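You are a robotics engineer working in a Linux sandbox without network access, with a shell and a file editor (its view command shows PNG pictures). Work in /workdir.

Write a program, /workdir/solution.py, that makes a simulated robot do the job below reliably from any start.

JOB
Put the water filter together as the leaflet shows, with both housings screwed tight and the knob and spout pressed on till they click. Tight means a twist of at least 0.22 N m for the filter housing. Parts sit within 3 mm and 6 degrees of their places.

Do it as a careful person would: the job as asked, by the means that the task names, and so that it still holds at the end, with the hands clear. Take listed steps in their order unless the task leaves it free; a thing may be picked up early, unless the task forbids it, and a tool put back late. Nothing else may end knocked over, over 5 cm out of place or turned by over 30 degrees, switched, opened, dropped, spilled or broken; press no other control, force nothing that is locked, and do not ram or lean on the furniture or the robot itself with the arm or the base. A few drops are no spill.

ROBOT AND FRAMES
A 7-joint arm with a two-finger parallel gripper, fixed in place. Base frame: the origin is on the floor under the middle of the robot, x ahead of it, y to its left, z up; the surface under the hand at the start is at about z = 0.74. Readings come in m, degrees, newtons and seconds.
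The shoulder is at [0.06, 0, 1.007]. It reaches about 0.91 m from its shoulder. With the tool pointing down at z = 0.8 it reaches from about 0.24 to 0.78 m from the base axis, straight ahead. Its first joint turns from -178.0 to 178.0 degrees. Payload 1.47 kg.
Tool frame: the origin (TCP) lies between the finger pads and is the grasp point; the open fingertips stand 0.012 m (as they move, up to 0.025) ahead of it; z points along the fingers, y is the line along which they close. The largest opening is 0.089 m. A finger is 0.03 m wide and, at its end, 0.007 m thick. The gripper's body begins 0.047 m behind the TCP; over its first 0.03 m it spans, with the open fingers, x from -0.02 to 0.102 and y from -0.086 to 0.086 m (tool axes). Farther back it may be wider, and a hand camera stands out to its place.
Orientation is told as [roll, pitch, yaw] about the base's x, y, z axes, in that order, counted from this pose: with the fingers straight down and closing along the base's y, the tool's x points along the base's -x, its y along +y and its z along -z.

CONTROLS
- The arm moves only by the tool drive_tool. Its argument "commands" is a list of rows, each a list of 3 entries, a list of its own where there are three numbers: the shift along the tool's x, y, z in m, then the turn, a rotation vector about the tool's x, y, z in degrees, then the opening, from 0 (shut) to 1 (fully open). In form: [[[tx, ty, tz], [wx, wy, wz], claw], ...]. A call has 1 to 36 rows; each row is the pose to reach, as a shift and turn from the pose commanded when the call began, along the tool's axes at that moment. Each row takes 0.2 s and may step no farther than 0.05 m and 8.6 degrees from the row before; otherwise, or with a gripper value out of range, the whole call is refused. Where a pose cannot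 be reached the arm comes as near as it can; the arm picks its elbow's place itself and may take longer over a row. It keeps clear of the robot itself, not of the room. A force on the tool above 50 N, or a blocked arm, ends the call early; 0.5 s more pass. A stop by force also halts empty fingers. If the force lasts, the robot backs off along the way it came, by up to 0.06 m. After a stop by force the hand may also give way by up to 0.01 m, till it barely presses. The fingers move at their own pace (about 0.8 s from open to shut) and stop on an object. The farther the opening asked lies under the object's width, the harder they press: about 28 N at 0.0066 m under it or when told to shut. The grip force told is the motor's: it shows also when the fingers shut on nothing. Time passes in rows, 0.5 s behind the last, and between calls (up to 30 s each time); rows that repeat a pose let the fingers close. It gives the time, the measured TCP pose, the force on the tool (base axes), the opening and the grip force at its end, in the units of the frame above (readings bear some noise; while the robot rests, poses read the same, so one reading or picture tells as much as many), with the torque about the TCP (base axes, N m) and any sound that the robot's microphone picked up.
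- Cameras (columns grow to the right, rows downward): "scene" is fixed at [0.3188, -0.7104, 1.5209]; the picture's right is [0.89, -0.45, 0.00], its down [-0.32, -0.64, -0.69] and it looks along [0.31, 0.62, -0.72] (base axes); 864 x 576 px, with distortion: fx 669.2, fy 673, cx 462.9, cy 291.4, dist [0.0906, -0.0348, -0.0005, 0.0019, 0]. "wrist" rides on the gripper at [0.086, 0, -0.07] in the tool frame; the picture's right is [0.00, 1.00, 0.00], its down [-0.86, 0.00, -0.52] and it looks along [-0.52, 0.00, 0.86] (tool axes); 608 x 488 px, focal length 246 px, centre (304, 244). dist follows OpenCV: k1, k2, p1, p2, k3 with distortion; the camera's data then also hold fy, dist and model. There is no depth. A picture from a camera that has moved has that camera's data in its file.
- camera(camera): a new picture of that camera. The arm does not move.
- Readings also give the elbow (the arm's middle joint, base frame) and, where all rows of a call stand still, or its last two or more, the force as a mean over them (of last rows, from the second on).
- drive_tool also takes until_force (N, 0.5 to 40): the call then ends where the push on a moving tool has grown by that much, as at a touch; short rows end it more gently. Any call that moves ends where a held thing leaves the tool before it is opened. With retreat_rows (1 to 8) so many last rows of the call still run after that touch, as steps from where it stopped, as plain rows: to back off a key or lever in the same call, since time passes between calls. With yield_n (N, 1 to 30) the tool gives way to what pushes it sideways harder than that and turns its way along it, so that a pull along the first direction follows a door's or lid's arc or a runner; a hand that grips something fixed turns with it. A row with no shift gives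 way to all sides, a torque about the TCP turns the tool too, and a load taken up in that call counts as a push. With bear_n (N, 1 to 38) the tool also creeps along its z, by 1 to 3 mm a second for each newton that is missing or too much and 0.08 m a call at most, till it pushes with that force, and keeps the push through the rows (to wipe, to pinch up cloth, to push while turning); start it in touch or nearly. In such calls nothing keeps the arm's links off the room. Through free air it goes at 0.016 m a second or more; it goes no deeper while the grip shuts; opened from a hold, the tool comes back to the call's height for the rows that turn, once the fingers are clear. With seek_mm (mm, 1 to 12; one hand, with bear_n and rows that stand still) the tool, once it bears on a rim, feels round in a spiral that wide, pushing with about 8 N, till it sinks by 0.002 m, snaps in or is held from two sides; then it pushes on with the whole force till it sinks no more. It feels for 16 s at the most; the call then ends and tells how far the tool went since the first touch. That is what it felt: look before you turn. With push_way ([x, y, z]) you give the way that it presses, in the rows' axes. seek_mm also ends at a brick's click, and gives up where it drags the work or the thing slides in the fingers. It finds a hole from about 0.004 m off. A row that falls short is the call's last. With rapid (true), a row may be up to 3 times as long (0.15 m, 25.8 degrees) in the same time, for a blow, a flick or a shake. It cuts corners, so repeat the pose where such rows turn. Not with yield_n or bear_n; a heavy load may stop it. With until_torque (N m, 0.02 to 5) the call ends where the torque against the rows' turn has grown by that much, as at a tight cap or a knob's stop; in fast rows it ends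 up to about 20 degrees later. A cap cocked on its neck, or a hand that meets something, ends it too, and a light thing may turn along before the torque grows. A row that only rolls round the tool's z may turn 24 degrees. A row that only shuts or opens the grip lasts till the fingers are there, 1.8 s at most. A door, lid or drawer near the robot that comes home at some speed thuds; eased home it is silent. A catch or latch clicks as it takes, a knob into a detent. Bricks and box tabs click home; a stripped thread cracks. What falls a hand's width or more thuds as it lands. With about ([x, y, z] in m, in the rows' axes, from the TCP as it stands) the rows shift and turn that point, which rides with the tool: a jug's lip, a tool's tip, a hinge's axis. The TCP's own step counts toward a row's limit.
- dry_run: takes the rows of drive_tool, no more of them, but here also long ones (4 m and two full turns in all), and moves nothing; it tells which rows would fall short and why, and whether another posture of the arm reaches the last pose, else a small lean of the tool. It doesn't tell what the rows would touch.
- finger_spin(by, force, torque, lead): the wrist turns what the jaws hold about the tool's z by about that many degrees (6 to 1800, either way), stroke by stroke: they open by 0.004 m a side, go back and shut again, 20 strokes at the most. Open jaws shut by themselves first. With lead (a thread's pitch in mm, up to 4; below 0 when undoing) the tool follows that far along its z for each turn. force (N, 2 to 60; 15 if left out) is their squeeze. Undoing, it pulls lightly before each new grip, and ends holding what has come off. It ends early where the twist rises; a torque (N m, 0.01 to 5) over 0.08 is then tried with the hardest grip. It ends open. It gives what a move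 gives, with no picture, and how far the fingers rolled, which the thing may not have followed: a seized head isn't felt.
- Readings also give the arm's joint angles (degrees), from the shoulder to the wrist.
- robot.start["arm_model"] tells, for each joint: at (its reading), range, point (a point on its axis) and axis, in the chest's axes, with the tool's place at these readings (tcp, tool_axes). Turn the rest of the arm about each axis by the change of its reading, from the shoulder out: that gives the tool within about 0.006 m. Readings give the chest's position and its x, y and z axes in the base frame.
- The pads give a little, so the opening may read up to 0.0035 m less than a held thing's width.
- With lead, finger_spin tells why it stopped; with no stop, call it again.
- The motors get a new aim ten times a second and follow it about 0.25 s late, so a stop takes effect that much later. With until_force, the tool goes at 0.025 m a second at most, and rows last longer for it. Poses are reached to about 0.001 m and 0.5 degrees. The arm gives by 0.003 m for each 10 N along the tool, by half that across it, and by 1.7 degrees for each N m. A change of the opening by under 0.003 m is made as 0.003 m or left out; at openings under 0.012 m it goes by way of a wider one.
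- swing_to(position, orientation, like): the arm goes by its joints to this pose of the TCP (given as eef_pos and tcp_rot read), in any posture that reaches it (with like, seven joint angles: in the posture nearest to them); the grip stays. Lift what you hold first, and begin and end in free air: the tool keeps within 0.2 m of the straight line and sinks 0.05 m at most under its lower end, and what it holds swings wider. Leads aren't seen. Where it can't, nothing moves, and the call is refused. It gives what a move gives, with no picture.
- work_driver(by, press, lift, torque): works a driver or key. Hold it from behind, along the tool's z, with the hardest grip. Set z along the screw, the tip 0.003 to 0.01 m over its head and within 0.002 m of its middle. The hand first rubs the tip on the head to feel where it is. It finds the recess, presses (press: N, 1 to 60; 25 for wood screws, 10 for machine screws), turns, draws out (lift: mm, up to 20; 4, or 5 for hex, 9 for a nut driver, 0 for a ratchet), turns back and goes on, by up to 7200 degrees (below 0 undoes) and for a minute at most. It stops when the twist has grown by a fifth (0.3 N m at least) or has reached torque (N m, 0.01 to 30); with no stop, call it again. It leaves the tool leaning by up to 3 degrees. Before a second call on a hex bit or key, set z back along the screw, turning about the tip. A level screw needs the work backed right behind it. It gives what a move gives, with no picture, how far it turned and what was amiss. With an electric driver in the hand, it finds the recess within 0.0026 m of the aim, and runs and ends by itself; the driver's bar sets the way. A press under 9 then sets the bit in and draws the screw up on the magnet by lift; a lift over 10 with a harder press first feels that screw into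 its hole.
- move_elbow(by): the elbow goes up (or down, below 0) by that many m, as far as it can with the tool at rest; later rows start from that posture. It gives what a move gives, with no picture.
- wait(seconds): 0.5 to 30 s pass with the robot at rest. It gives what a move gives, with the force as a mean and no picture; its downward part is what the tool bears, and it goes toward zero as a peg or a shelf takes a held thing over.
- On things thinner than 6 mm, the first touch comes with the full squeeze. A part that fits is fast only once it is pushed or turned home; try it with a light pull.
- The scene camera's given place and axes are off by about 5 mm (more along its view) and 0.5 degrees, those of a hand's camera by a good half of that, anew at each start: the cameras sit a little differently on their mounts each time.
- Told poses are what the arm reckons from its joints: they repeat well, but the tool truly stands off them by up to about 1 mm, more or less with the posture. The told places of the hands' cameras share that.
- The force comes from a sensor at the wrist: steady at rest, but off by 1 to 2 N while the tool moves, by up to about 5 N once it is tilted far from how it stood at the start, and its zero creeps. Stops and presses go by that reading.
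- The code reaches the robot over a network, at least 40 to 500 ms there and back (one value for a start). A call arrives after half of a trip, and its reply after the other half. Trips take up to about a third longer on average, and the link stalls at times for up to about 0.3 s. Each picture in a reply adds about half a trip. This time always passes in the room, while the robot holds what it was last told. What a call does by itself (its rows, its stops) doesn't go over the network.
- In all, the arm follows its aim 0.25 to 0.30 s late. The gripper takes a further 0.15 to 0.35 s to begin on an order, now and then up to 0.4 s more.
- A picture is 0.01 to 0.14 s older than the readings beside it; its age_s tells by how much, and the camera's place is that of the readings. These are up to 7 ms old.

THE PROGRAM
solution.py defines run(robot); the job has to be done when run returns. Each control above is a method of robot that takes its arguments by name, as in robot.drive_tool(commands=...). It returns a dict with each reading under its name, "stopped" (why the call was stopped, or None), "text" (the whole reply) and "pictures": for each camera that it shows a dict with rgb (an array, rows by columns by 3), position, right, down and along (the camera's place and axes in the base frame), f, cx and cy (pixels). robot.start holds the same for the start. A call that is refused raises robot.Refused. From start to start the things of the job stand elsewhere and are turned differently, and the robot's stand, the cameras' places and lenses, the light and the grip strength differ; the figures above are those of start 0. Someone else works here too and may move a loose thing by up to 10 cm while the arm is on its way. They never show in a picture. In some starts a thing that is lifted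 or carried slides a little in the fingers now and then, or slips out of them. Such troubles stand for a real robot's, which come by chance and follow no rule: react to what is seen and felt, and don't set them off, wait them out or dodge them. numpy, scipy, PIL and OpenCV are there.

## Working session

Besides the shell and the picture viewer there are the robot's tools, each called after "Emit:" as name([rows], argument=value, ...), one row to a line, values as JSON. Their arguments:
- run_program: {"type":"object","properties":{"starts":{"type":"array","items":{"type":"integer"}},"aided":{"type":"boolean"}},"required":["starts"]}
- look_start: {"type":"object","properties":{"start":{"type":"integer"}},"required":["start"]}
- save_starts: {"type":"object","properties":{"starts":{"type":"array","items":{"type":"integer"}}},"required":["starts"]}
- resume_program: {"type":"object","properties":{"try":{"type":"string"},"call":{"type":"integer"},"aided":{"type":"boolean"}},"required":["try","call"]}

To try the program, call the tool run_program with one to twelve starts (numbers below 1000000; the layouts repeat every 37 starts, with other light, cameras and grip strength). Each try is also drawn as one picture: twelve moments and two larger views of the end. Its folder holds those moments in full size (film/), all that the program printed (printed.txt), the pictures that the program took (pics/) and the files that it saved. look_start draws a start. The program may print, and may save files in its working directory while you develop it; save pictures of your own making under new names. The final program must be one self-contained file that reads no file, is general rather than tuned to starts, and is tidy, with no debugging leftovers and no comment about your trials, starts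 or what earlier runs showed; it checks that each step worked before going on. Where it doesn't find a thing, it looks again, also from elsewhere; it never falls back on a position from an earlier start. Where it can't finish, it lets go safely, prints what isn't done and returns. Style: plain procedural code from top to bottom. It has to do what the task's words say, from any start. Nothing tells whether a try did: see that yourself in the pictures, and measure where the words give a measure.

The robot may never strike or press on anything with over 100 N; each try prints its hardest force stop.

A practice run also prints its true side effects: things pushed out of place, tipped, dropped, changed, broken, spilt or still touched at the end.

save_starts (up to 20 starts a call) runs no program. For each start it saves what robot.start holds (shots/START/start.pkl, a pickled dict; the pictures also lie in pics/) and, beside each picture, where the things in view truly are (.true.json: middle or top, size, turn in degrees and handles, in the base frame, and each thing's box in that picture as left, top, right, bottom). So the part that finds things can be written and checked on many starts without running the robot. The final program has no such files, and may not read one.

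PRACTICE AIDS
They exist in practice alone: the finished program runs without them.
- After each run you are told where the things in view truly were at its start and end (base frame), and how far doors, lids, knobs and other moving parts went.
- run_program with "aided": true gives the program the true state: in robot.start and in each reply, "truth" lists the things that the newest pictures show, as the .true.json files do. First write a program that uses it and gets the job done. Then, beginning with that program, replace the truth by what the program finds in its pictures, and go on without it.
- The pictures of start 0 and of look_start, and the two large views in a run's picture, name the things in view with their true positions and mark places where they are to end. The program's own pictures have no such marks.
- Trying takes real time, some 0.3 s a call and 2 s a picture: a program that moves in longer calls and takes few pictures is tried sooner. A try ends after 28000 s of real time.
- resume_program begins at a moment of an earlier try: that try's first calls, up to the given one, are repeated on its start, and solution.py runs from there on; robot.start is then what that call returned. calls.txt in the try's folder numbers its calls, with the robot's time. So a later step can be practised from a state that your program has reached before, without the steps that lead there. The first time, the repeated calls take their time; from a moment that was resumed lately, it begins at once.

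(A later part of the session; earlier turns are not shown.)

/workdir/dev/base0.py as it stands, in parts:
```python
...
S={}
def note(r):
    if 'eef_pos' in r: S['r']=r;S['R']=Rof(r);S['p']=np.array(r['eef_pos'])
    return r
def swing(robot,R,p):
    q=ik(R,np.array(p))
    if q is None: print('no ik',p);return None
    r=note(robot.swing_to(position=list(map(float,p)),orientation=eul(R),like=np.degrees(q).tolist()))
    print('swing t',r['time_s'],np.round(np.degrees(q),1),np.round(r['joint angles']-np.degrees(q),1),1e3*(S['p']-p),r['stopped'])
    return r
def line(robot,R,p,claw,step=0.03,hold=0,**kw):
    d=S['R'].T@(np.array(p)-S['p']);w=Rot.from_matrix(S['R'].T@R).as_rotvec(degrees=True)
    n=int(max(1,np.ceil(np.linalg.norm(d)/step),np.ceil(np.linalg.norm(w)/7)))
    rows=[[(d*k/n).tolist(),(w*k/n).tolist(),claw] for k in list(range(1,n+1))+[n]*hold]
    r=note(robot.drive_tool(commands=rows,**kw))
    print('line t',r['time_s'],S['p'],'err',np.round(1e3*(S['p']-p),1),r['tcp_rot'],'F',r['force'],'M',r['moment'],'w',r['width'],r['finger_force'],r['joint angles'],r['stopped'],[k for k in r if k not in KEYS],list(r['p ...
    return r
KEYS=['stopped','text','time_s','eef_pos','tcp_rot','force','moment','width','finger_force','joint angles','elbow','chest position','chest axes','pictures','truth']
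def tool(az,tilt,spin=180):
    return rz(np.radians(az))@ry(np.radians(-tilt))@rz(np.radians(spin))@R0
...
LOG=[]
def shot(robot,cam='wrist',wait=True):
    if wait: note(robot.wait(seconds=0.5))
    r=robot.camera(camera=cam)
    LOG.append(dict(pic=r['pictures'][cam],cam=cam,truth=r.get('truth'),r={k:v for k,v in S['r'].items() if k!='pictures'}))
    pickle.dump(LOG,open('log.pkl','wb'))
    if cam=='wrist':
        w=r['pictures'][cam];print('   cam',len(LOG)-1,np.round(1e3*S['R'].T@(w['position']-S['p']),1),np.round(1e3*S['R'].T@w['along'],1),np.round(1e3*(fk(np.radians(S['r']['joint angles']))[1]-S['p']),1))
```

View /tmp/a.png

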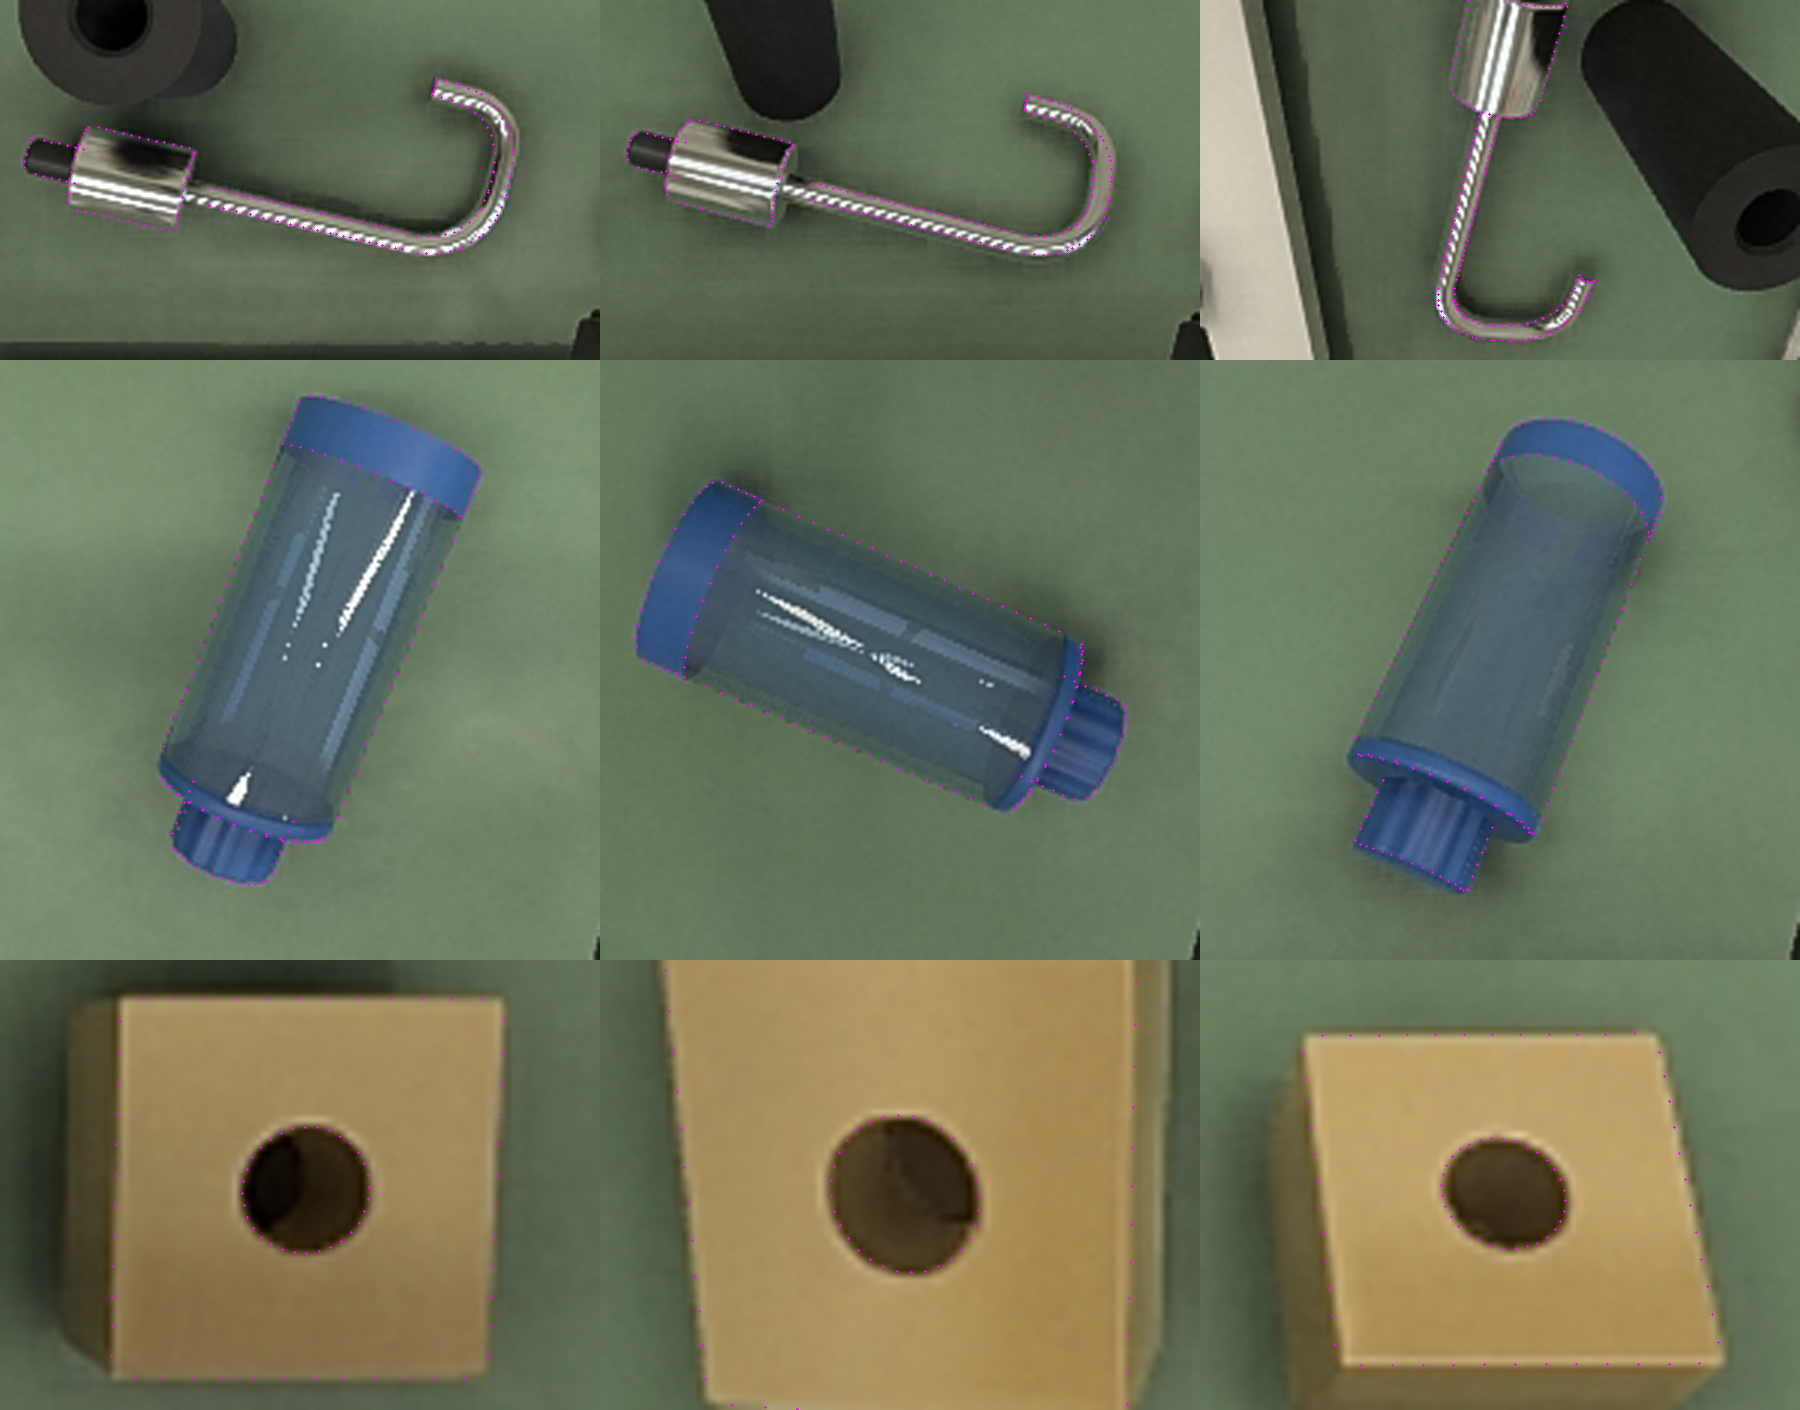

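```bash
cd /workdir; python3 - <<'E'
s=open('dev/base0.py').read()
s=s.replace("""print('line t',r['time_s'],S['p'],'err',np.round(1e3*(S['p']-p),1),r['tcp_rot'],'F',r['force'],'M',r['moment'],'w',r['width'],r['finger_force'],r['joint angles'],r['stopped'],[k for k in r if k not in KEYS],list(r['pictures']))""","rep(r,'line',p)")
s=s.replace("""    print('swing t',r['time_s'],np.round(np.degrees(q),1),np.round(r['joint angles']-np.degrees(q),1),1e3*(S['p']-p),r['stopped'])\n""","    if r['stopped']: rep(r,'swing',p)\n")
s=s.replace("""    if cam=='wrist':
        w=r""","""    print('   shot',len(LOG)-1,[(t['name'][:7],t['centre'],t['yaw'],t['tilt']) for t in r.get('truth',{}).get('things',[]) if S.get('watch','#') in t['name']] if isinstance(r.get('truth'),dict) else [(t['name'][:7],t['centre'],t['yaw'],t['tilt']) for t in r.get('truth') or [] if S.get('watch','#') in t['name']])
    if 0:
        w=r""")
s+='''
def rep(r,n,p=None):
    note(r)
    print(n,r['time_s'],r['eef_pos'],r['tcp_rot'],'F',r['force'],'M',r['moment'],'w',r['width'],r['finger_force'],r['stopped'] or '',*[f'{k}={r[k]}' for k in r if k not in KEYS and not k.startswith('joints allow') and k!='mean force'])
    return r
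def grip(robot,w):
    return rep(robot.drive_tool(commands=[[[0,0,0],[0,0,0],min(1,w/0.0889)]]),'grip')
def tip(w): return 0.012+0.055*(np.sqrt(1-((w/2-0.009)/0.055)**2)-0.7644)
'''
open('dev/base0.py','w').write(s)
E
cat > dev/ex3.py <<'E'
def run(robot):
    note(robot.start)
    B1=np.array([0.64,-0.008,0.768]);B2=np.array([0.64,-0.096,0.768])
    S['watch']='ring'
    for ring,B,w,off in (([0.59,-0.345],B1,0.052,0),([0.59,-0.435],B2,0.0,0.0015)):
        R=tool(0,0,270)
        swing(robot,R,ring+[0.93]);grip(robot,0.07)
        z=0.7505+tip(0.056)
        line(robot,R,ring+[z+0.03],0.07/0.0889);shot(robot)
        line(robot,R,ring+[z],0.07/0.0889,step=0.01)
        grip(robot,w);c=w/0.0889
        line(robot,R,ring+[0.93],c);shot(robot)
        swing(robot,R,B+[0,0,0.16]);
        line(robot,R,B+[off,0,0.045],c);line(robot,R,B+[off,0,0.045],c);shot(robot)
        line(robot,R,B+[off,0,tip(0.056)+0.0005],c,step=0.002,until_force=4);shot(robot)
        grip(robot,0.066)
        line(robot,R,B+[0,0,0.16],0.066/0.0889);shot(robot)
    S['watch']='cartridge'
    for c0,B,tilt,off in (([0.515,-0.017],B1,0,0),([0.803,-0.045],B2,20,0.002)):
        R=tool(0,tilt,180)
        swing(robot,R,c0+[0.93]);grip(robot,0.06)
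        line(robot,R,c0+[0.825],0.06/0.0889);line(robot,R,c0+[0.825],0.06/0.0889);shot(robot)
        grip(robot,0)
        line(robot,R,c0+[0.96],0);shot(robot)
        swing(robot,R,B+[0,0,0.2]);
        line(robot,R,B+[0,off,0.125],0);line(robot,R,B+[0,off,0.125],0);shot(robot)
        line(robot,R,B+[0,off,0.09],0,step=0.002,until_force=4);shot(robot)
        if off:
            rep(robot.drive_tool(commands=[[[0,0,0],[0,0,0],0]]*3,bear_n=10,seek_mm=4,push_way=(S['R'].T@[0,0,-1]).tolist()),'seek');print(S['r']['text']);shot(robot)
        grip(robot,0.06)
        line(robot,R,B+[0,0,0.2],0.06/0.0889);shot(robot)
E
cat dev/base0.py dev/ex3.py > solution.py
cat > dev/show.py <<'E'
import sys,pickle,glob,numpy as np,cv2
d=sorted(glob.glob('/workdir/runs/*'))[-1] if sys.argv[1]=='-' else glob.glob('/workdir/runs/'+sys.argv[1]+'*')[0]
L=pickle.load(open(d+'/log.pkl','rb'))
ims=[]
for i in map(int,sys.argv[2:]):
    a=L[i]['pic']['rgb'];a=cv2.resize(a,(608,488)) if a.shape[0]!=488 else a.copy();cv2.putText(a,str(i),(5,20),0,.7,(255,255,0),2);ims.append(a)
while len(ims)%3 and len(ims)>3: ims.append(ims[0]*0)
cv2.imwrite('/tmp/a.png',np.vstack([np.hstack(ims[i:i+3]) for i in range(0,len(ims),3)])[...,::-1])
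E
```

```text
(no output)
```

Emit:
run_program(starts=[0], aided=true)

```text
start 0: the program ran to its end; ended at 127 s after 91 calls; force stops 2, the hardest at 60 N; side effects: none; picture: runs/006_start0/film.png
truly, at the start (base frame, m): sealing ring middle [0.59, -0.345, 0.754], turned -90.0 degrees; white filter cartridge middle [0.515, -0.017, 0.787], turned 167.0 degrees; sealing ring middle [0.59, -0.435, 0.754], turned -90.0 degrees; black filter cartridge middle [0.803, -0.045, 0.787], turned 32.0 degrees; filter housing middle [0.764, 0.11, 0.768], turned 89.0 degrees; filter housing middle [0.531, 0.176, 0.768], turned -22.0 degrees; spout middle [0.767, -0.08, 0.751], turned -67.0 degrees; tap knob middle [0.736, -0.208, 0.751], turned 24.0 degrees
truly, at the end (base frame, m): sealing ring middle [0.614, -0.345, 0.752], turned -88.0 degrees; white filter cartridge middle [0.64, -0.008, 0.83], turned 166.0 degrees; sealing ring middle [0.579, -0.429, 0.754], turned -90.0 degrees; black filter cartridge middle [0.64, -0.096, 0.83], turned 31.0 degrees; filter housing middle [0.764, 0.11, 0.768], turned 89.0 degrees; filter housing middle [0.531, 0.176, 0.768], turned -22.0 degrees; spout middle [0.767, -0.08, 0.751], turned -67.0 degrees; tap knob middle [0.736, -0.208, 0.751], turned 24.0 degrees; leaflet middle [0.989, -0.072, 0.873], turned -97.0 degrees
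stops so far=2, the hardest at 60 N
line 92.4 [0.8025, -0.045, 0.9601] [0.0, 19.9, -179.8] F [-0.1, -0.2, -0.8] M [0.02, -0.02, 0.0] w 0.0382 27.3  stops so far=2, the hardest at 60 N
   shot 16 [('white f', [0.64, -0.008, 0.83], 166.0, 0), ('black f', [0.803, -0.045, 0.923], 32.0, 0)]
line 96.8 [0.6405, -0.0927, 0.8932] [0.0, 20.0, -179.8] F [-0.6, -0.1, -0.6] M [0.02, -0.08, 0.01] w 0.0382 27.6  stops so far=2, the hardest at 60 N
line 97.6 [0.6403, -0.0952, 0.8925] [0.0, 19.9, 179.7] F [0.2, -0.1, -0.5] M [0.02, 0.02, 0.0] w 0.0382 27.8  stops so far=2, the hardest at 60 N
   shot 17 [('white f', [0.64, -0.008, 0.83], 166.0, 0), ('black f', [0.64, -0.095, 0.855], 31.0, 0)]
line 102.6 [0.6397, -0.0948, 0.867] [0.5, 20.0, 179.8] F [-0.3, -1.2, 0.8] M [-0.06, -0.04, -0.01] w 0.0382 28.1 stopped in row 15: the force on the tool changed by as much as was asked; the commanded pose now lies on the row's line, as far along as the tool got stops so far=2, the hardest at 60 N stopped in row 15=the force on the tool changed by as much as was asked; the commanded pose now lies on the row's line, as far along as the tool got
   shot 18 [('white f', [0.64, -0.008, 0.83], 166.0, 0), ('black f', [0.64, -0.095, 0.83], 31.0, 0)]
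seek 121.1 [0.6365, -0.0945, 0.8677] [0.4, 20.5, 178.9] F [-0.9, -3.1, 9.1] M [-0.16, 0.12, -0.03] w 0.0382 27.8  the tool went since the first touch=[-0.0036, 0.0008, 0.0005] stops so far=2, the hardest at 60 N
time_s: 121.1
eef_pos: [0.6365, -0.0945, 0.8677]
tcp_rot: [0.4, 20.5, 178.9]
force: [-0.9, -3.1, 9.1]
mean force: [0.03, -1.75, 7.23]
moment: [-0.16, 0.12, -0.03]
width: 0.0382
finger_force: 27.8
joint angles: [-11.8, 17.4, 2.3, 119.7, 5.2, 22.7, -13.1]
elbow: [0.195, -0.026, 1.2711]
joints allow a turn about the tool's z of: [230.0, -210.0]
the tool went since the first touch: [-0.0036, 0.0008, 0.0005]
chest position: [-0.0003, -0.0, 1.0069]
chest axes: [[1.0, 0.0, 0.0002], [0.0, 1.0, 0.0], [-0.0002, 0.0, 1.0]]
stops so far: 2, the hardest at 60 N
   shot 19 [('white f', [0.64, -0.008, 0.83], 166.0, 0), ('black f', [0.638, -0.095, 0.831], 31.0, 3)]
grip 124.7 [0.6365, -0.0944, 0.8676] [0.4, 20.4, 179.0] F [0.0, 0.0, 0.2] M [-0.01, -0.01, -0.02] w 0.0601 0.1  stops so far=2, the hardest at 60 N
line 126.2 [0.6385, -0.0948, 0.9596] [-0.5, 19.7, 179.8] F [0.0, -0.2, 0.0] M [0.03, -0.01, 0.0] w 0.0601 0.1  stops so far=2, the hardest at 60 N
   shot 20 [('white f', [0.64, -0.008, 0.83], 166.0, 0), ('black f', [0.64, -0.096, 0.83], 31.0, 0)]
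```

```bash
cd /workdir; d=$(ls -d runs/* | tail -1); echo $d; head -42 $d/printed.txt | cut -c1-200; python3 dev/show.py - 1 2 3 6 8 9
```

```text
runs/006_start0
grip 5.4 [0.5897, -0.3452, 0.9299] [-0.2, -0.1, -90.1] F [0.2, -0.2, 0.1] M [0.02, 0.03, 0.0] w 0.0698 0.0 
line 7.2 [0.5909, -0.3445, 0.8019] [0.3, 0.3, -90.1] F [-0.2, -0.2, 0.1] M [0.02, -0.03, 0.0] w 0.0698 0.1 
   shot 0 [('sealing', [0.59, -0.345, 0.754], -90.0, 0), ('sealing', [0.59, -0.435, 0.754], -90.0, 0)]
line 9.9 [0.5898, -0.3452, 0.7719] [0.1, -0.2, -90.1] F [-0.2, -0.2, -0.1] M [0.03, -0.03, 0.0] w 0.0698 0.1 
grip 11.1 [0.5898, -0.3453, 0.7718] [0.1, -0.2, -89.6] F [-0.2, 0.1, 0.0] M [-0.01, -0.03, 0.01] w 0.0518 0.5 
line 13.0 [0.5901, -0.3451, 0.9298] [0.0, -0.1, -90.1] F [-0.2, 0.0, -0.7] M [0.01, -0.02, 0.0] w 0.0518 0.0 
   shot 1 [('sealing', [0.614, -0.345, 0.752], -88.0, 20), ('sealing', [0.59, -0.435, 0.754], -90.0, 0)]
line 18.8 [0.6401, -0.0062, 0.813] [0.0, -0.1, -89.9] F [-0.1, 0.0, 0.0] M [-0.01, -0.01, 0.0] w 0.0518 0.1 
line 19.6 [0.6398, -0.0088, 0.813] [0.0, -0.1, -89.9] F [-0.3, 0.4, 0.1] M [-0.07, -0.05, 0.0] w 0.0518 0.0 
   shot 2 [('sealing', [0.614, -0.345, 0.752], -88.0, 20), ('sealing', [0.59, -0.435, 0.754], -90.0, 0)]
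line 24.0 [0.6402, -0.008, 0.7905] [0.2, 0.3, -90.4] F [0.2, -0.3, 1.1] M [0.02, 0.01, 0.0] w 0.0518 0.1 
   shot 3 [('sealing', [0.614, -0.345, 0.752], -88.0, 20), ('sealing', [0.59, -0.435, 0.754], -90.0, 0)]
grip 26.5 [0.6394, -0.0078, 0.79] [0.0, 0.3, -90.3] F [-0.1, 0.0, 0.1] M [-0.01, -0.02, 0.01] w 0.0659 0.0 
line 28.2 [0.6398, -0.0086, 0.928] [-0.1, -0.1, -89.8] F [-0.5, 0.1, -0.4] M [-0.01, -0.07, 0.01] w 0.0659 0.1 
   shot 4 [('sealing', [0.614, -0.345, 0.752], -88.0, 20), ('sealing', [0.59, -0.435, 0.754], -90.0, 0)]
grip 34.0 [0.59, -0.4355, 0.9299] [0.0, -0.1, -90.0] F [-0.3, 0.0, -0.1] M [0.0, -0.04, 0.0] w 0.0698 0.1 
line 35.9 [0.5898, -0.434, 0.802] [0.0, -0.1, -90.0] F [-0.6, 0.1, -0.2] M [-0.02, -0.09, 0.0] w 0.0698 0.0 
   shot 5 [('sealing', [0.614, -0.345, 0.752], -88.0, 20), ('sealing', [0.59, -0.435, 0.754], -90.0, 0)]
line 38.6 [0.5899, -0.4352, 0.7716] [0.0, -0.1, -90.0] F [-0.1, -0.1, 0.0] M [0.0, -0.02, 0.0] w 0.0698 0.1 
grip 40.6 [0.5899, -0.4357, 0.7735] [0.2, 0.1, -90.0] F [-0.8, -0.2, 4.4] M [0.12, 0.72, -0.24] w 0.0338 27.7 
line 41.8 [0.5913, -0.4323, 0.7804] [-0.4, 0.3, -90.0] F [1.8, 1.6, 8.0] M [-0.06, -0.24, 0.0] w 0.0223 2.4 stopped in row 4: the force on the tool passed its limit at 60 N (the readings are from afte
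   shot 6 [('sealing', [0.614, -0.345, 0.752], -88.0, 20), ('sealing', [0.58, -0.43, 0.754], -90.0, 0)]
line 46.3 [0.6415, -0.0972, 0.8263] [-0.5, 0.1, -90.1] F [-1.0, 0.0, 2.9] M [0.01, 0.03, 0.01] w 0.0 22.3 stopped in row 4: the force on the tool passed its limit at 50 N (the readings are from after 
line 47.1 [0.642, -0.0971, 0.8262] [0.1, -0.1, -90.1] F [-11.7, 0.9, 22.3] M [0.09, 0.32, 0.02] w 0.0 23.1  stops so far=2, the hardest at 60 N
   shot 7 [('sealing', [0.614, -0.345, 0.752], -88.0, 20), ('sealing', [0.579, -0.429, 0.754], -90.0, 0)]
line 49.5 [0.6416, -0.097, 0.8263] [-0.2, -0.1, -90.1] F [-2.4, 0.0, 4.2] M [0.06, 0.0, 0.01] w 0.0 22.2 stopped in row 3: the force on the tool changed by as much as was asked; the commanded pose now
   shot 8 [('sealing', [0.614, -0.345, 0.752], -88.0, 20), ('sealing', [0.579, -0.429, 0.754], -90.0, 0)]
grip 52.9 [0.6411, -0.0969, 0.8256] [-0.1, -0.1, -90.1] F [-0.3, 0.0, 0.3] M [-0.01, -0.04, 0.0] w 0.0655 0.1  stops so far=2, the hardest at 60 N
line 54.4 [0.6401, -0.0961, 0.9276] [-0.1, -0.1, -90.1] F [0.0, 0.0, -0.3] M [-0.01, -0.01, 0.0] w 0.0655 0.1  stops so far=2, the hardest at 60 N
   shot 9 [('sealing', [0.614, -0.345, 0.752], -88.0, 20), ('sealing', [0.579, -0.429, 0.754], -90.0, 0)]
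grip 59.8 [0.5149, -0.0166, 0.93] [0.1, -0.1, -180.0] F [-0.2, -0.2, 0.1] M [0.03, -0.03, 0.0] w 0.0598 0.1  stops so far=2, the hardest at 60 N
line 61.2 [0.5153, -0.0175, 0.8244] [0.0, -0.1, 180.0] F [0.2, 0.3, 0.1] M [-0.04, 0.02, 0.01] w 0.0598 0.1  stops so far=2, the hardest at 60 N
line 62.1 [0.5151, -0.0171, 0.8253] [0.1, -0.1, -180.0] F [-0.1, 0.0, -0.1] M [0.0, -0.01, 0.0] w 0.0598 0.0  stops so far=2, the hardest at 60 N
   shot 10 [('white f', [0.515, -0.017, 0.787], 167.0, 0), ('black f', [0.803, -0.045, 0.787], 32.0, 0)]
grip 65.4 [0.5153, -0.0167, 0.8253] [-0.2, 0.1, 180.0] F [0.1, 0.0, -0.1] M [0.01, 0.0, 0.0] w 0.0367 27.8  stops so far=2, the hardest at 60 N
line 67.0 [0.5137, -0.0169, 0.9607] [0.3, 0.1, -180.0] F [-0.1, -0.1, -0.2] M [0.0, -0.01, 0.0] w 0.0367 27.0  stops so far=2, the hardest at 60 N
   shot 11 [('white f', [0.514, -0.017, 0.922], 166.0, 1), ('black f', [0.803, -0.045, 0.787], 32.0, 0)]
line 71.2 [0.6389, -0.0077, 0.8937] [0.0, 0.1, -179.9] F [0.0, 0.0, -0.2] M [0.0, 0.0, 0.01] w 0.0367 27.9  stops so far=2, the hardest at 60 N
line 72.1 [0.6401, -0.0081, 0.8921] [0.0, 0.0, 179.6] F [-0.4, -0.1, -0.2] M [0.01, -0.06, 0.0] w 0.0367 27.3  stops so far=2, the hardest at 60 N
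   shot 12 [('white f', [0.64, -0.008, 0.854], 166.0, 0), ('black f', [0.803, -0.045, 0.787], 32.0, 0)]
line 77.3 [0.6406, -0.0081, 0.8676] [0.0, 0.0, -179.9] F [-0.4, 0.0, 0.3] M [0.02, -0.05, 0.0] w 0.0367 27.7 stopped in row 16: the force on the tool changed by as much as was asked; the commanded pos
   shot 13 [('white f', [0.641, -0.008, 0.83], 166.0, 0), ('black f', [0.803, -0.045, 0.787], 32.0, 0)]
```

```bash
cd /workdir; python3 dev/show.py - 0 1 5 6 11 12
```

```text
(no output)
```

View /tmp/a.png

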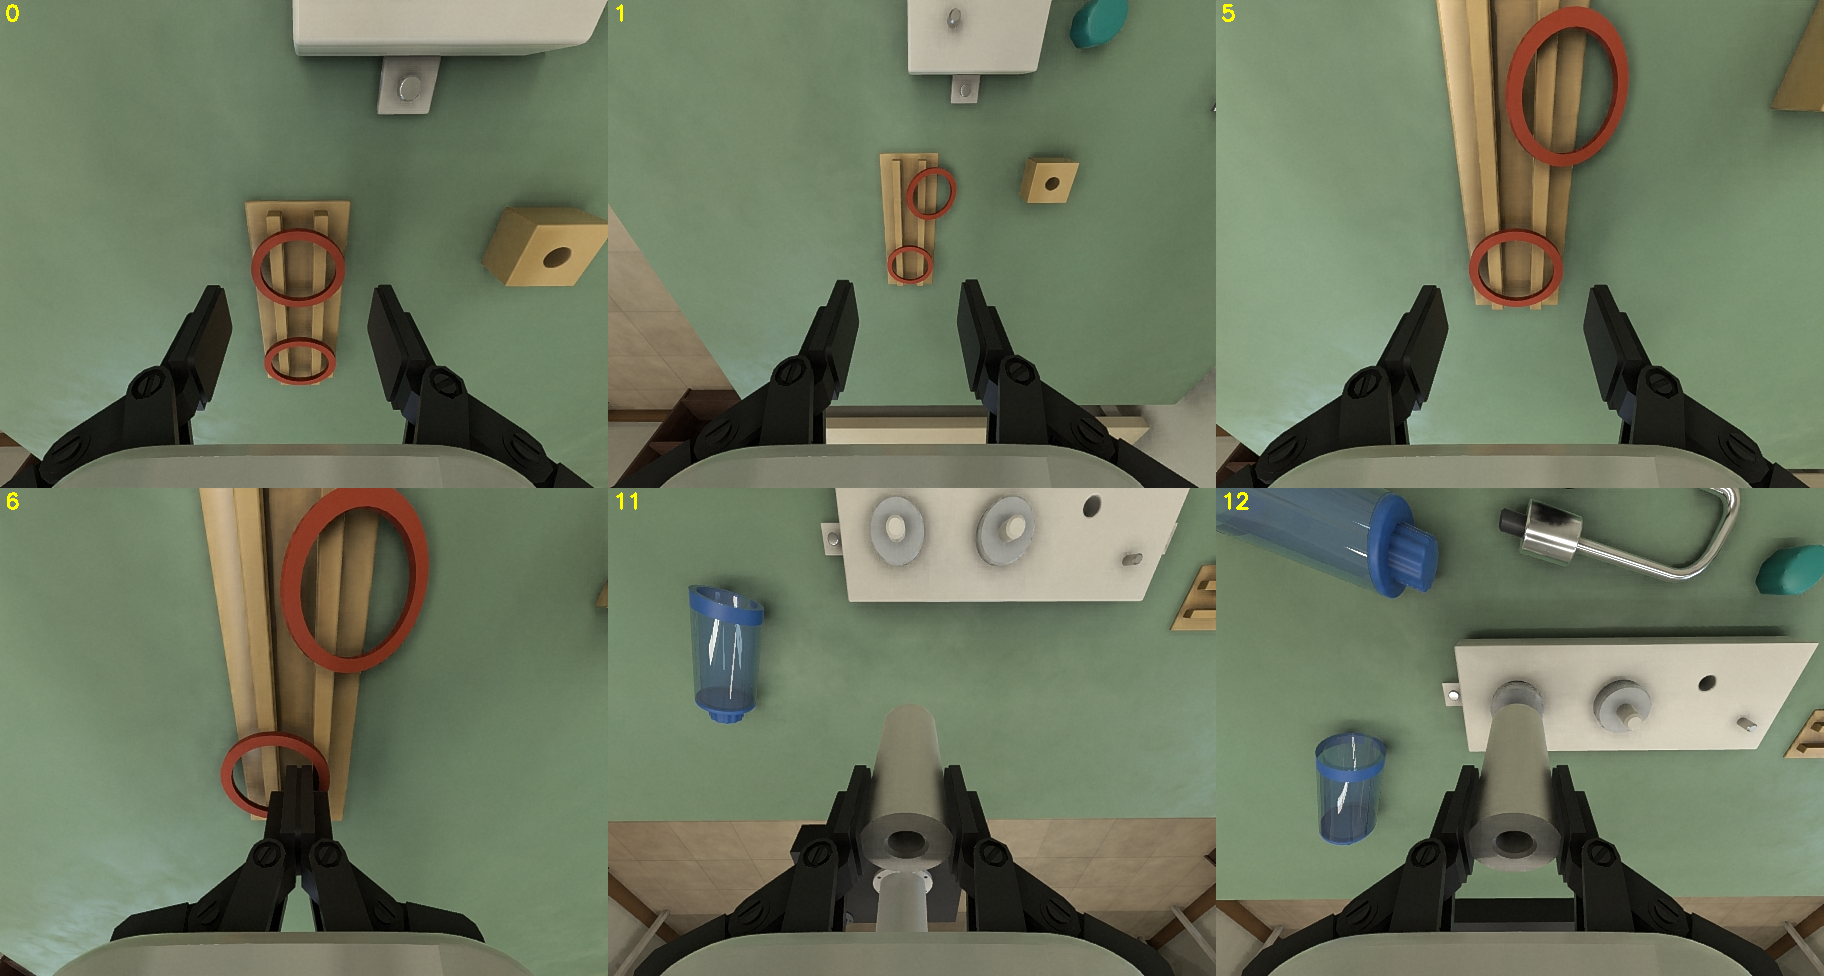

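```bash
cd /workdir; sed -i "s/and k!='mean force'/and k!='mean force' and not k.startswith('stop')/; s/r\['stopped'\] or ''/(r['stopped'] or '')[:60]/" dev/base0.py; cat > dev/ex3.py <<'E'
def run(robot):
    note(robot.start)
    S['watch']='ring'
    for ring,dz,ws in (([0.59,-0.345],0.7505,(0.061,0.057,0.054,0.051,0.047,0.043)),([0.59,-0.435],0.747,(0.061,0.057,0.054,0.051,0.047,0.043))):
        R=tool(0,0,270)
        swing(robot,R,ring+[0.9]);grip(robot,0.07)
        z=dz+tip(0.056)
        line(robot,R,ring+[z+0.03],0.07/0.0889)
        line(robot,R,ring+[z],0.07/0.0889,step=0.01)
        for w in ws:
            grip(robot,w);c=w/0.0889;shot(robot,wait=False)
        for h in (0.005,0.02,0.05,0.12):
            line(robot,R,ring+[z+h],c,step=0.01);shot(robot,wait=False)
E
cat dev/base0.py dev/ex3.py > solution.py
```

```text
(no output)
```

Emit:
run_program(starts=[0], aided=true)

```text
start 0: the program ran to its end; ended at 45 s after 48 calls; force stops 0; side effects: none; picture: runs/007_start0/film.png
truly, at the start (base frame, m): sealing ring middle [0.59, -0.345, 0.754], turned -90.0 degrees; white filter cartridge middle [0.515, -0.017, 0.787], turned 167.0 degrees; sealing ring middle [0.59, -0.435, 0.754], turned -90.0 degrees; black filter cartridge middle [0.803, -0.045, 0.787], turned 32.0 degrees; filter housing middle [0.764, 0.11, 0.768], turned 89.0 degrees; filter housing middle [0.531, 0.176, 0.768], turned -22.0 degrees; spout middle [0.767, -0.08, 0.751], turned -67.0 degrees; tap knob middle [0.736, -0.208, 0.751], turned 24.0 degrees
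truly, at the end (base frame, m): sealing ring middle [0.591, -0.346, 0.754], turned -90.0 degrees; sealing ring middle [0.589, -0.435, 0.754], turned -90.0 degrees; black filter cartridge middle [0.803, -0.045, 0.787], turned 32.0 degrees; filter housing middle [0.764, 0.11, 0.768], turned 89.0 degrees
0.754], -90.0, 0), ('sealing', [0.59, -0.435, 0.754], -90.0, 0)]
grip 26.3 [0.5897, -0.4354, 0.9] [0.0, 0.0, -89.9] F [0.0, -0.1, -0.2] M [0.02, 0.0, 0.0] w 0.0695 0.0 
line 27.9 [0.5902, -0.4342, 0.7985] [0.0, 0.0, -89.9] F [0.2, 0.0, 0.2] M [0.0, 0.03, 0.0] w 0.0695 0.0 
line 29.2 [0.5905, -0.4355, 0.7699] [0.0, -0.1, -89.9] F [0.0, 0.4, 0.2] M [-0.07, 0.0, 0.0] w 0.0695 0.0 
grip 30.5 [0.5901, -0.4353, 0.769] [0.0, 0.0, -90.1] F [0.2, 0.0, 0.1] M [-0.01, 0.02, 0.0] w 0.0605 0.2 
   shot 10 [('sealing', [0.591, -0.346, 0.754], -90.0, 0), ('sealing', [0.59, -0.435, 0.754], -90.0, 0)]
grip 32.0 [0.5901, -0.4353, 0.769] [0.0, 0.0, -90.1] F [0.2, 0.1, 0.1] M [-0.02, 0.02, 0.0] w 0.0565 0.1 
   shot 11 [('sealing', [0.591, -0.346, 0.754], -90.0, 0), ('sealing', [0.59, -0.435, 0.754], -90.0, 0)]
grip 33.6 [0.5901, -0.4353, 0.769] [0.0, 0.0, -90.1] F [-0.1, 0.0, 0.2] M [0.0, 0.0, 0.0] w 0.054 1.0 
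   shot 12 [('sealing', [0.591, -0.346, 0.754], -90.0, 0), ('sealing', [0.59, -0.435, 0.754], -90.0, 0)]
grip 35.0 [0.5901, -0.4353, 0.769] [0.0, 0.0, -90.1] F [-0.1, 0.0, 0.2] M [0.0, 0.0, 0.0] w 0.05 0.0 
   shot 13 [('sealing', [0.591, -0.346, 0.754], -90.0, 0), ('sealing', [0.59, -0.435, 0.754], -90.0, 0)]
grip 36.3 [0.5901, -0.4353, 0.7691] [0.0, 0.0, -90.1] F [0.0, 0.0, 0.4] M [0.0, 0.01, 0.0] w 0.0464 1.2 
   shot 14 [('sealing', [0.591, -0.346, 0.754], -90.0, 0), ('sealing', [0.59, -0.435, 0.754], -90.0, 0)]
grip 38.2 [0.5902, -0.4353, 0.7685] [0.0, 0.0, -90.1] F [-0.3, -0.1, 0.0] M [0.01, -0.05, 0.01] w 0.0439 1.2 
   shot 15 [('sealing', [0.591, -0.346, 0.754], -90.0, 0), ('sealing', [0.59, -0.435, 0.754], -90.0, 0)]
line 39.3 [0.5902, -0.4351, 0.774] [0.0, 0.0, -90.1] F [0.0, -0.1, -0.1] M [0.01, 0.0, 0.0] w 0.0443 0.4 
   shot 16 [('sealing', [0.591, -0.346, 0.754], -90.0, 0), ('sealing', [0.59, -0.435, 0.754], -90.0, 0)]
line 40.5 [0.5891, -0.4347, 0.7879] [0.0, 0.0, -90.1] F [-0.3, -0.5, -0.2] M [0.06, -0.03, 0.0] w 0.0432 0.0 
   shot 17 [('sealing', [0.591, -0.346, 0.754], -90.0, 0), ('sealing', [0.589, -0.435, 0.754], -90.0, 0)]
line 42.1 [0.5902, -0.4351, 0.8189] [0.0, 0.0, -90.1] F [-0.1, -0.1, -0.3] M [0.01, -0.01, 0.0] w 0.0432 0.0 
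   shot 18 [('sealing', [0.591, -0.346, 0.754], -90.0, 0), ('sealing', [0.589, -0.435, 0.754], -90.0, 0)]
line 44.3 [0.5899, -0.4347, 0.8888] [0.0, 0.0, -89.6] F [0.0, -0.1, -0.2] M [0.01, 0.01, 0.0] w 0.0432 0.1 
   shot 19 [('sealing', [0.591, -0.346, 0.754], -90.0, 0), ('sealing', [0.589, -0.435, 0.754], -90.0, 0)]
```

```bash
cd /workdir; d=$(ls -d runs/* | tail -1); echo $d; head -22 $d/printed.txt | cut -c1-200; python3 dev/show.py - 1 3 5 15 17 19
```

```text
runs/007_start0
grip 5.4 [0.59, -0.3451, 0.9001] [-0.2, 0.0, -89.9] F [0.1, -0.1, 0.3] M [0.02, 0.02, 0.0] w 0.0698 0.0 
line 6.8 [0.5906, -0.3455, 0.8029] [0.1, -0.1, -89.9] F [-0.2, -0.3, 0.1] M [0.04, -0.02, 0.0] w 0.0698 0.1 
line 8.3 [0.5901, -0.3444, 0.7713] [0.1, -0.1, -89.9] F [0.2, 0.0, 0.2] M [-0.01, 0.02, 0.0] w 0.0698 0.0 
grip 9.5 [0.59, -0.3442, 0.7709] [0.0, -0.1, -90.4] F [-0.2, -0.2, -0.1] M [0.02, -0.04, 0.0] w 0.0608 0.0 
   shot 0 [('sealing', [0.59, -0.345, 0.754], -90.0, 0), ('sealing', [0.59, -0.435, 0.754], -90.0, 0)]
grip 11.1 [0.59, -0.3442, 0.7709] [0.0, -0.1, -90.4] F [-0.3, -0.2, 0.0] M [0.03, -0.04, 0.0] w 0.0569 0.2 
   shot 1 [('sealing', [0.59, -0.345, 0.754], -90.0, 0), ('sealing', [0.59, -0.435, 0.754], -90.0, 0)]
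grip 12.7 [0.59, -0.3442, 0.7709] [0.0, -0.1, -90.4] F [-0.2, -0.2, 0.0] M [0.03, -0.03, 0.0] w 0.0544 0.5 
   shot 2 [('sealing', [0.59, -0.345, 0.754], -90.0, 0), ('sealing', [0.59, -0.435, 0.754], -90.0, 0)]
grip 14.1 [0.59, -0.3442, 0.771] [0.0, -0.1, -90.4] F [-0.3, -0.1, 0.2] M [0.02, -0.05, 0.0] w 0.0504 0.8 
   shot 3 [('sealing', [0.59, -0.345, 0.754], -90.0, 0), ('sealing', [0.59, -0.435, 0.754], -90.0, 0)]
grip 15.6 [0.59, -0.3442, 0.7709] [0.0, -0.1, -90.4] F [-0.3, -0.1, 0.2] M [0.0, -0.03, 0.0] w 0.0457 0.6 
   shot 4 [('sealing', [0.59, -0.345, 0.754], -90.0, 0), ('sealing', [0.59, -0.435, 0.754], -90.0, 0)]
grip 17.0 [0.59, -0.3442, 0.771] [0.0, -0.1, -90.4] F [-0.3, -0.2, 0.4] M [0.02, -0.05, -0.01] w 0.0421 1.1 
   shot 5 [('sealing', [0.59, -0.345, 0.754], -90.0, 0), ('sealing', [0.59, -0.435, 0.754], -90.0, 0)]
line 18.1 [0.5895, -0.345, 0.7771] [0.2, 0.4, -89.9] F [-0.2, 0.1, -0.3] M [-0.02, -0.03, -0.01] w 0.0425 1.0 
   shot 6 [('sealing', [0.59, -0.346, 0.754], -90.0, 0), ('sealing', [0.59, -0.435, 0.754], -90.0, 0)]
line 19.3 [0.5904, -0.3447, 0.792] [0.0, -0.1, -89.9] F [0.0, -0.2, -0.2] M [0.03, 0.0, 0.0] w 0.0418 0.0 
   shot 7 [('sealing', [0.591, -0.346, 0.754], -90.0, 0), ('sealing', [0.59, -0.435, 0.754], -90.0, 0)]
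line 20.9 [0.5902, -0.3451, 0.8226] [0.0, -0.1, -89.9] F [0.0, -0.4, -0.2] M [0.06, 0.0, -0.01] w 0.0418 0.0 
   shot 8 [('sealing', [0.591, -0.346, 0.754], -90.0, 0), ('sealing', [0.59, -0.435, 0.754], -90.0, 0)]
line 23.2 [0.59, -0.345, 0.892] [0.0, -0.1, -89.9] F [-0.3, 0.5, -0.2] M [-0.09, -0.05, 0.0] w 0.0418 0.0 
```

View /tmp/a.png

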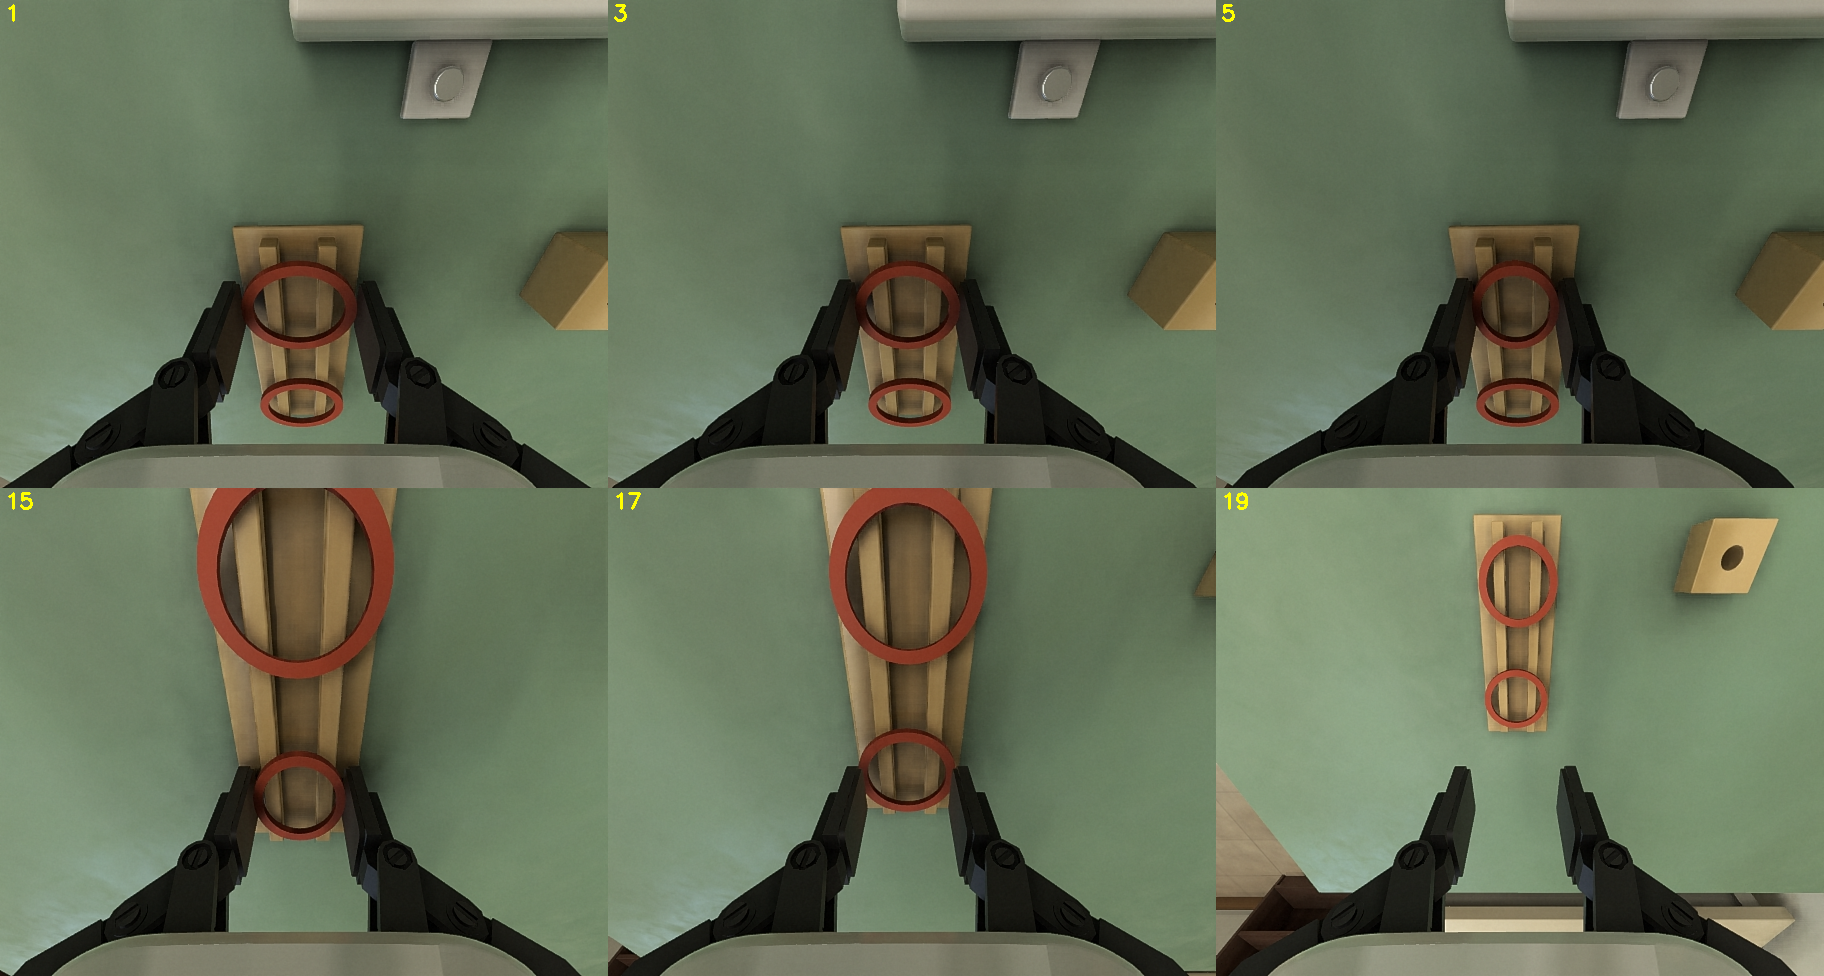

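```bash
cd /workdir; cat > dev/ex3.py <<'E'
def run(robot):
    note(robot.start)
    S['watch']='ring'
    R=tool(0,0,270)
    ring=[0.59,-0.345]
    swing(robot,R,ring+[0.9]);grip(robot,0.07)
    z=0.747+tip(0.056)
    line(robot,R,ring+[z+0.03],0.07/0.0889)
    for w in (0.054,0.052,0.050):
        line(robot,R,ring+[z],0.07/0.0889,step=0.01)
        grip(robot,w);c=w/0.0889
        for h in (0.004,0.01):
            line(robot,R,ring+[z+h],c,step=0.004);shot(robot)
        rep(robot.wait(seconds=5),'wait');shot(robot)
        line(robot,R,ring+[z],c,step=0.004)
        grip(robot,0.07)
    line(robot,R,ring+[z+0.03],0.07/0.0889)
    ring=[0.59-0.0224,-0.435]
    line(robot,R,ring+[0.81],0.022/0.0889)
    line(robot,R,ring+[0.79],0.022/0.0889)
    line(robot,R,ring+[0.77],0.022/0.0889,step=0.002,until_force=3);shot(robot)
    line(robot,R,S['p']+[0,0,0.001],0.022/0.0889)
    grip(robot,0);shot(robot)
    line(robot,R,ring+[0.79],0,step=0.005);shot(robot)
    line(robot,R,ring+[0.88],0);shot(robot)
    B=np.array([0.64-0.0224,-0.008,0.768])
    swing(robot,R,B+[0,0,0.12]);shot(robot)
    line(robot,R,B+[0,0,0.07],0,hold=3);shot(robot)
    line(robot,R,B+[0,0,0.03],0,step=0.002,until_force=3);shot(robot)
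    grip(robot,0.016);shot(robot)
    line(robot,R,B+[0,0,0.12],0.016/0.0889);shot(robot)
E
cat dev/base0.py dev/ex3.py > solution.py
```

```text
(no output)
```

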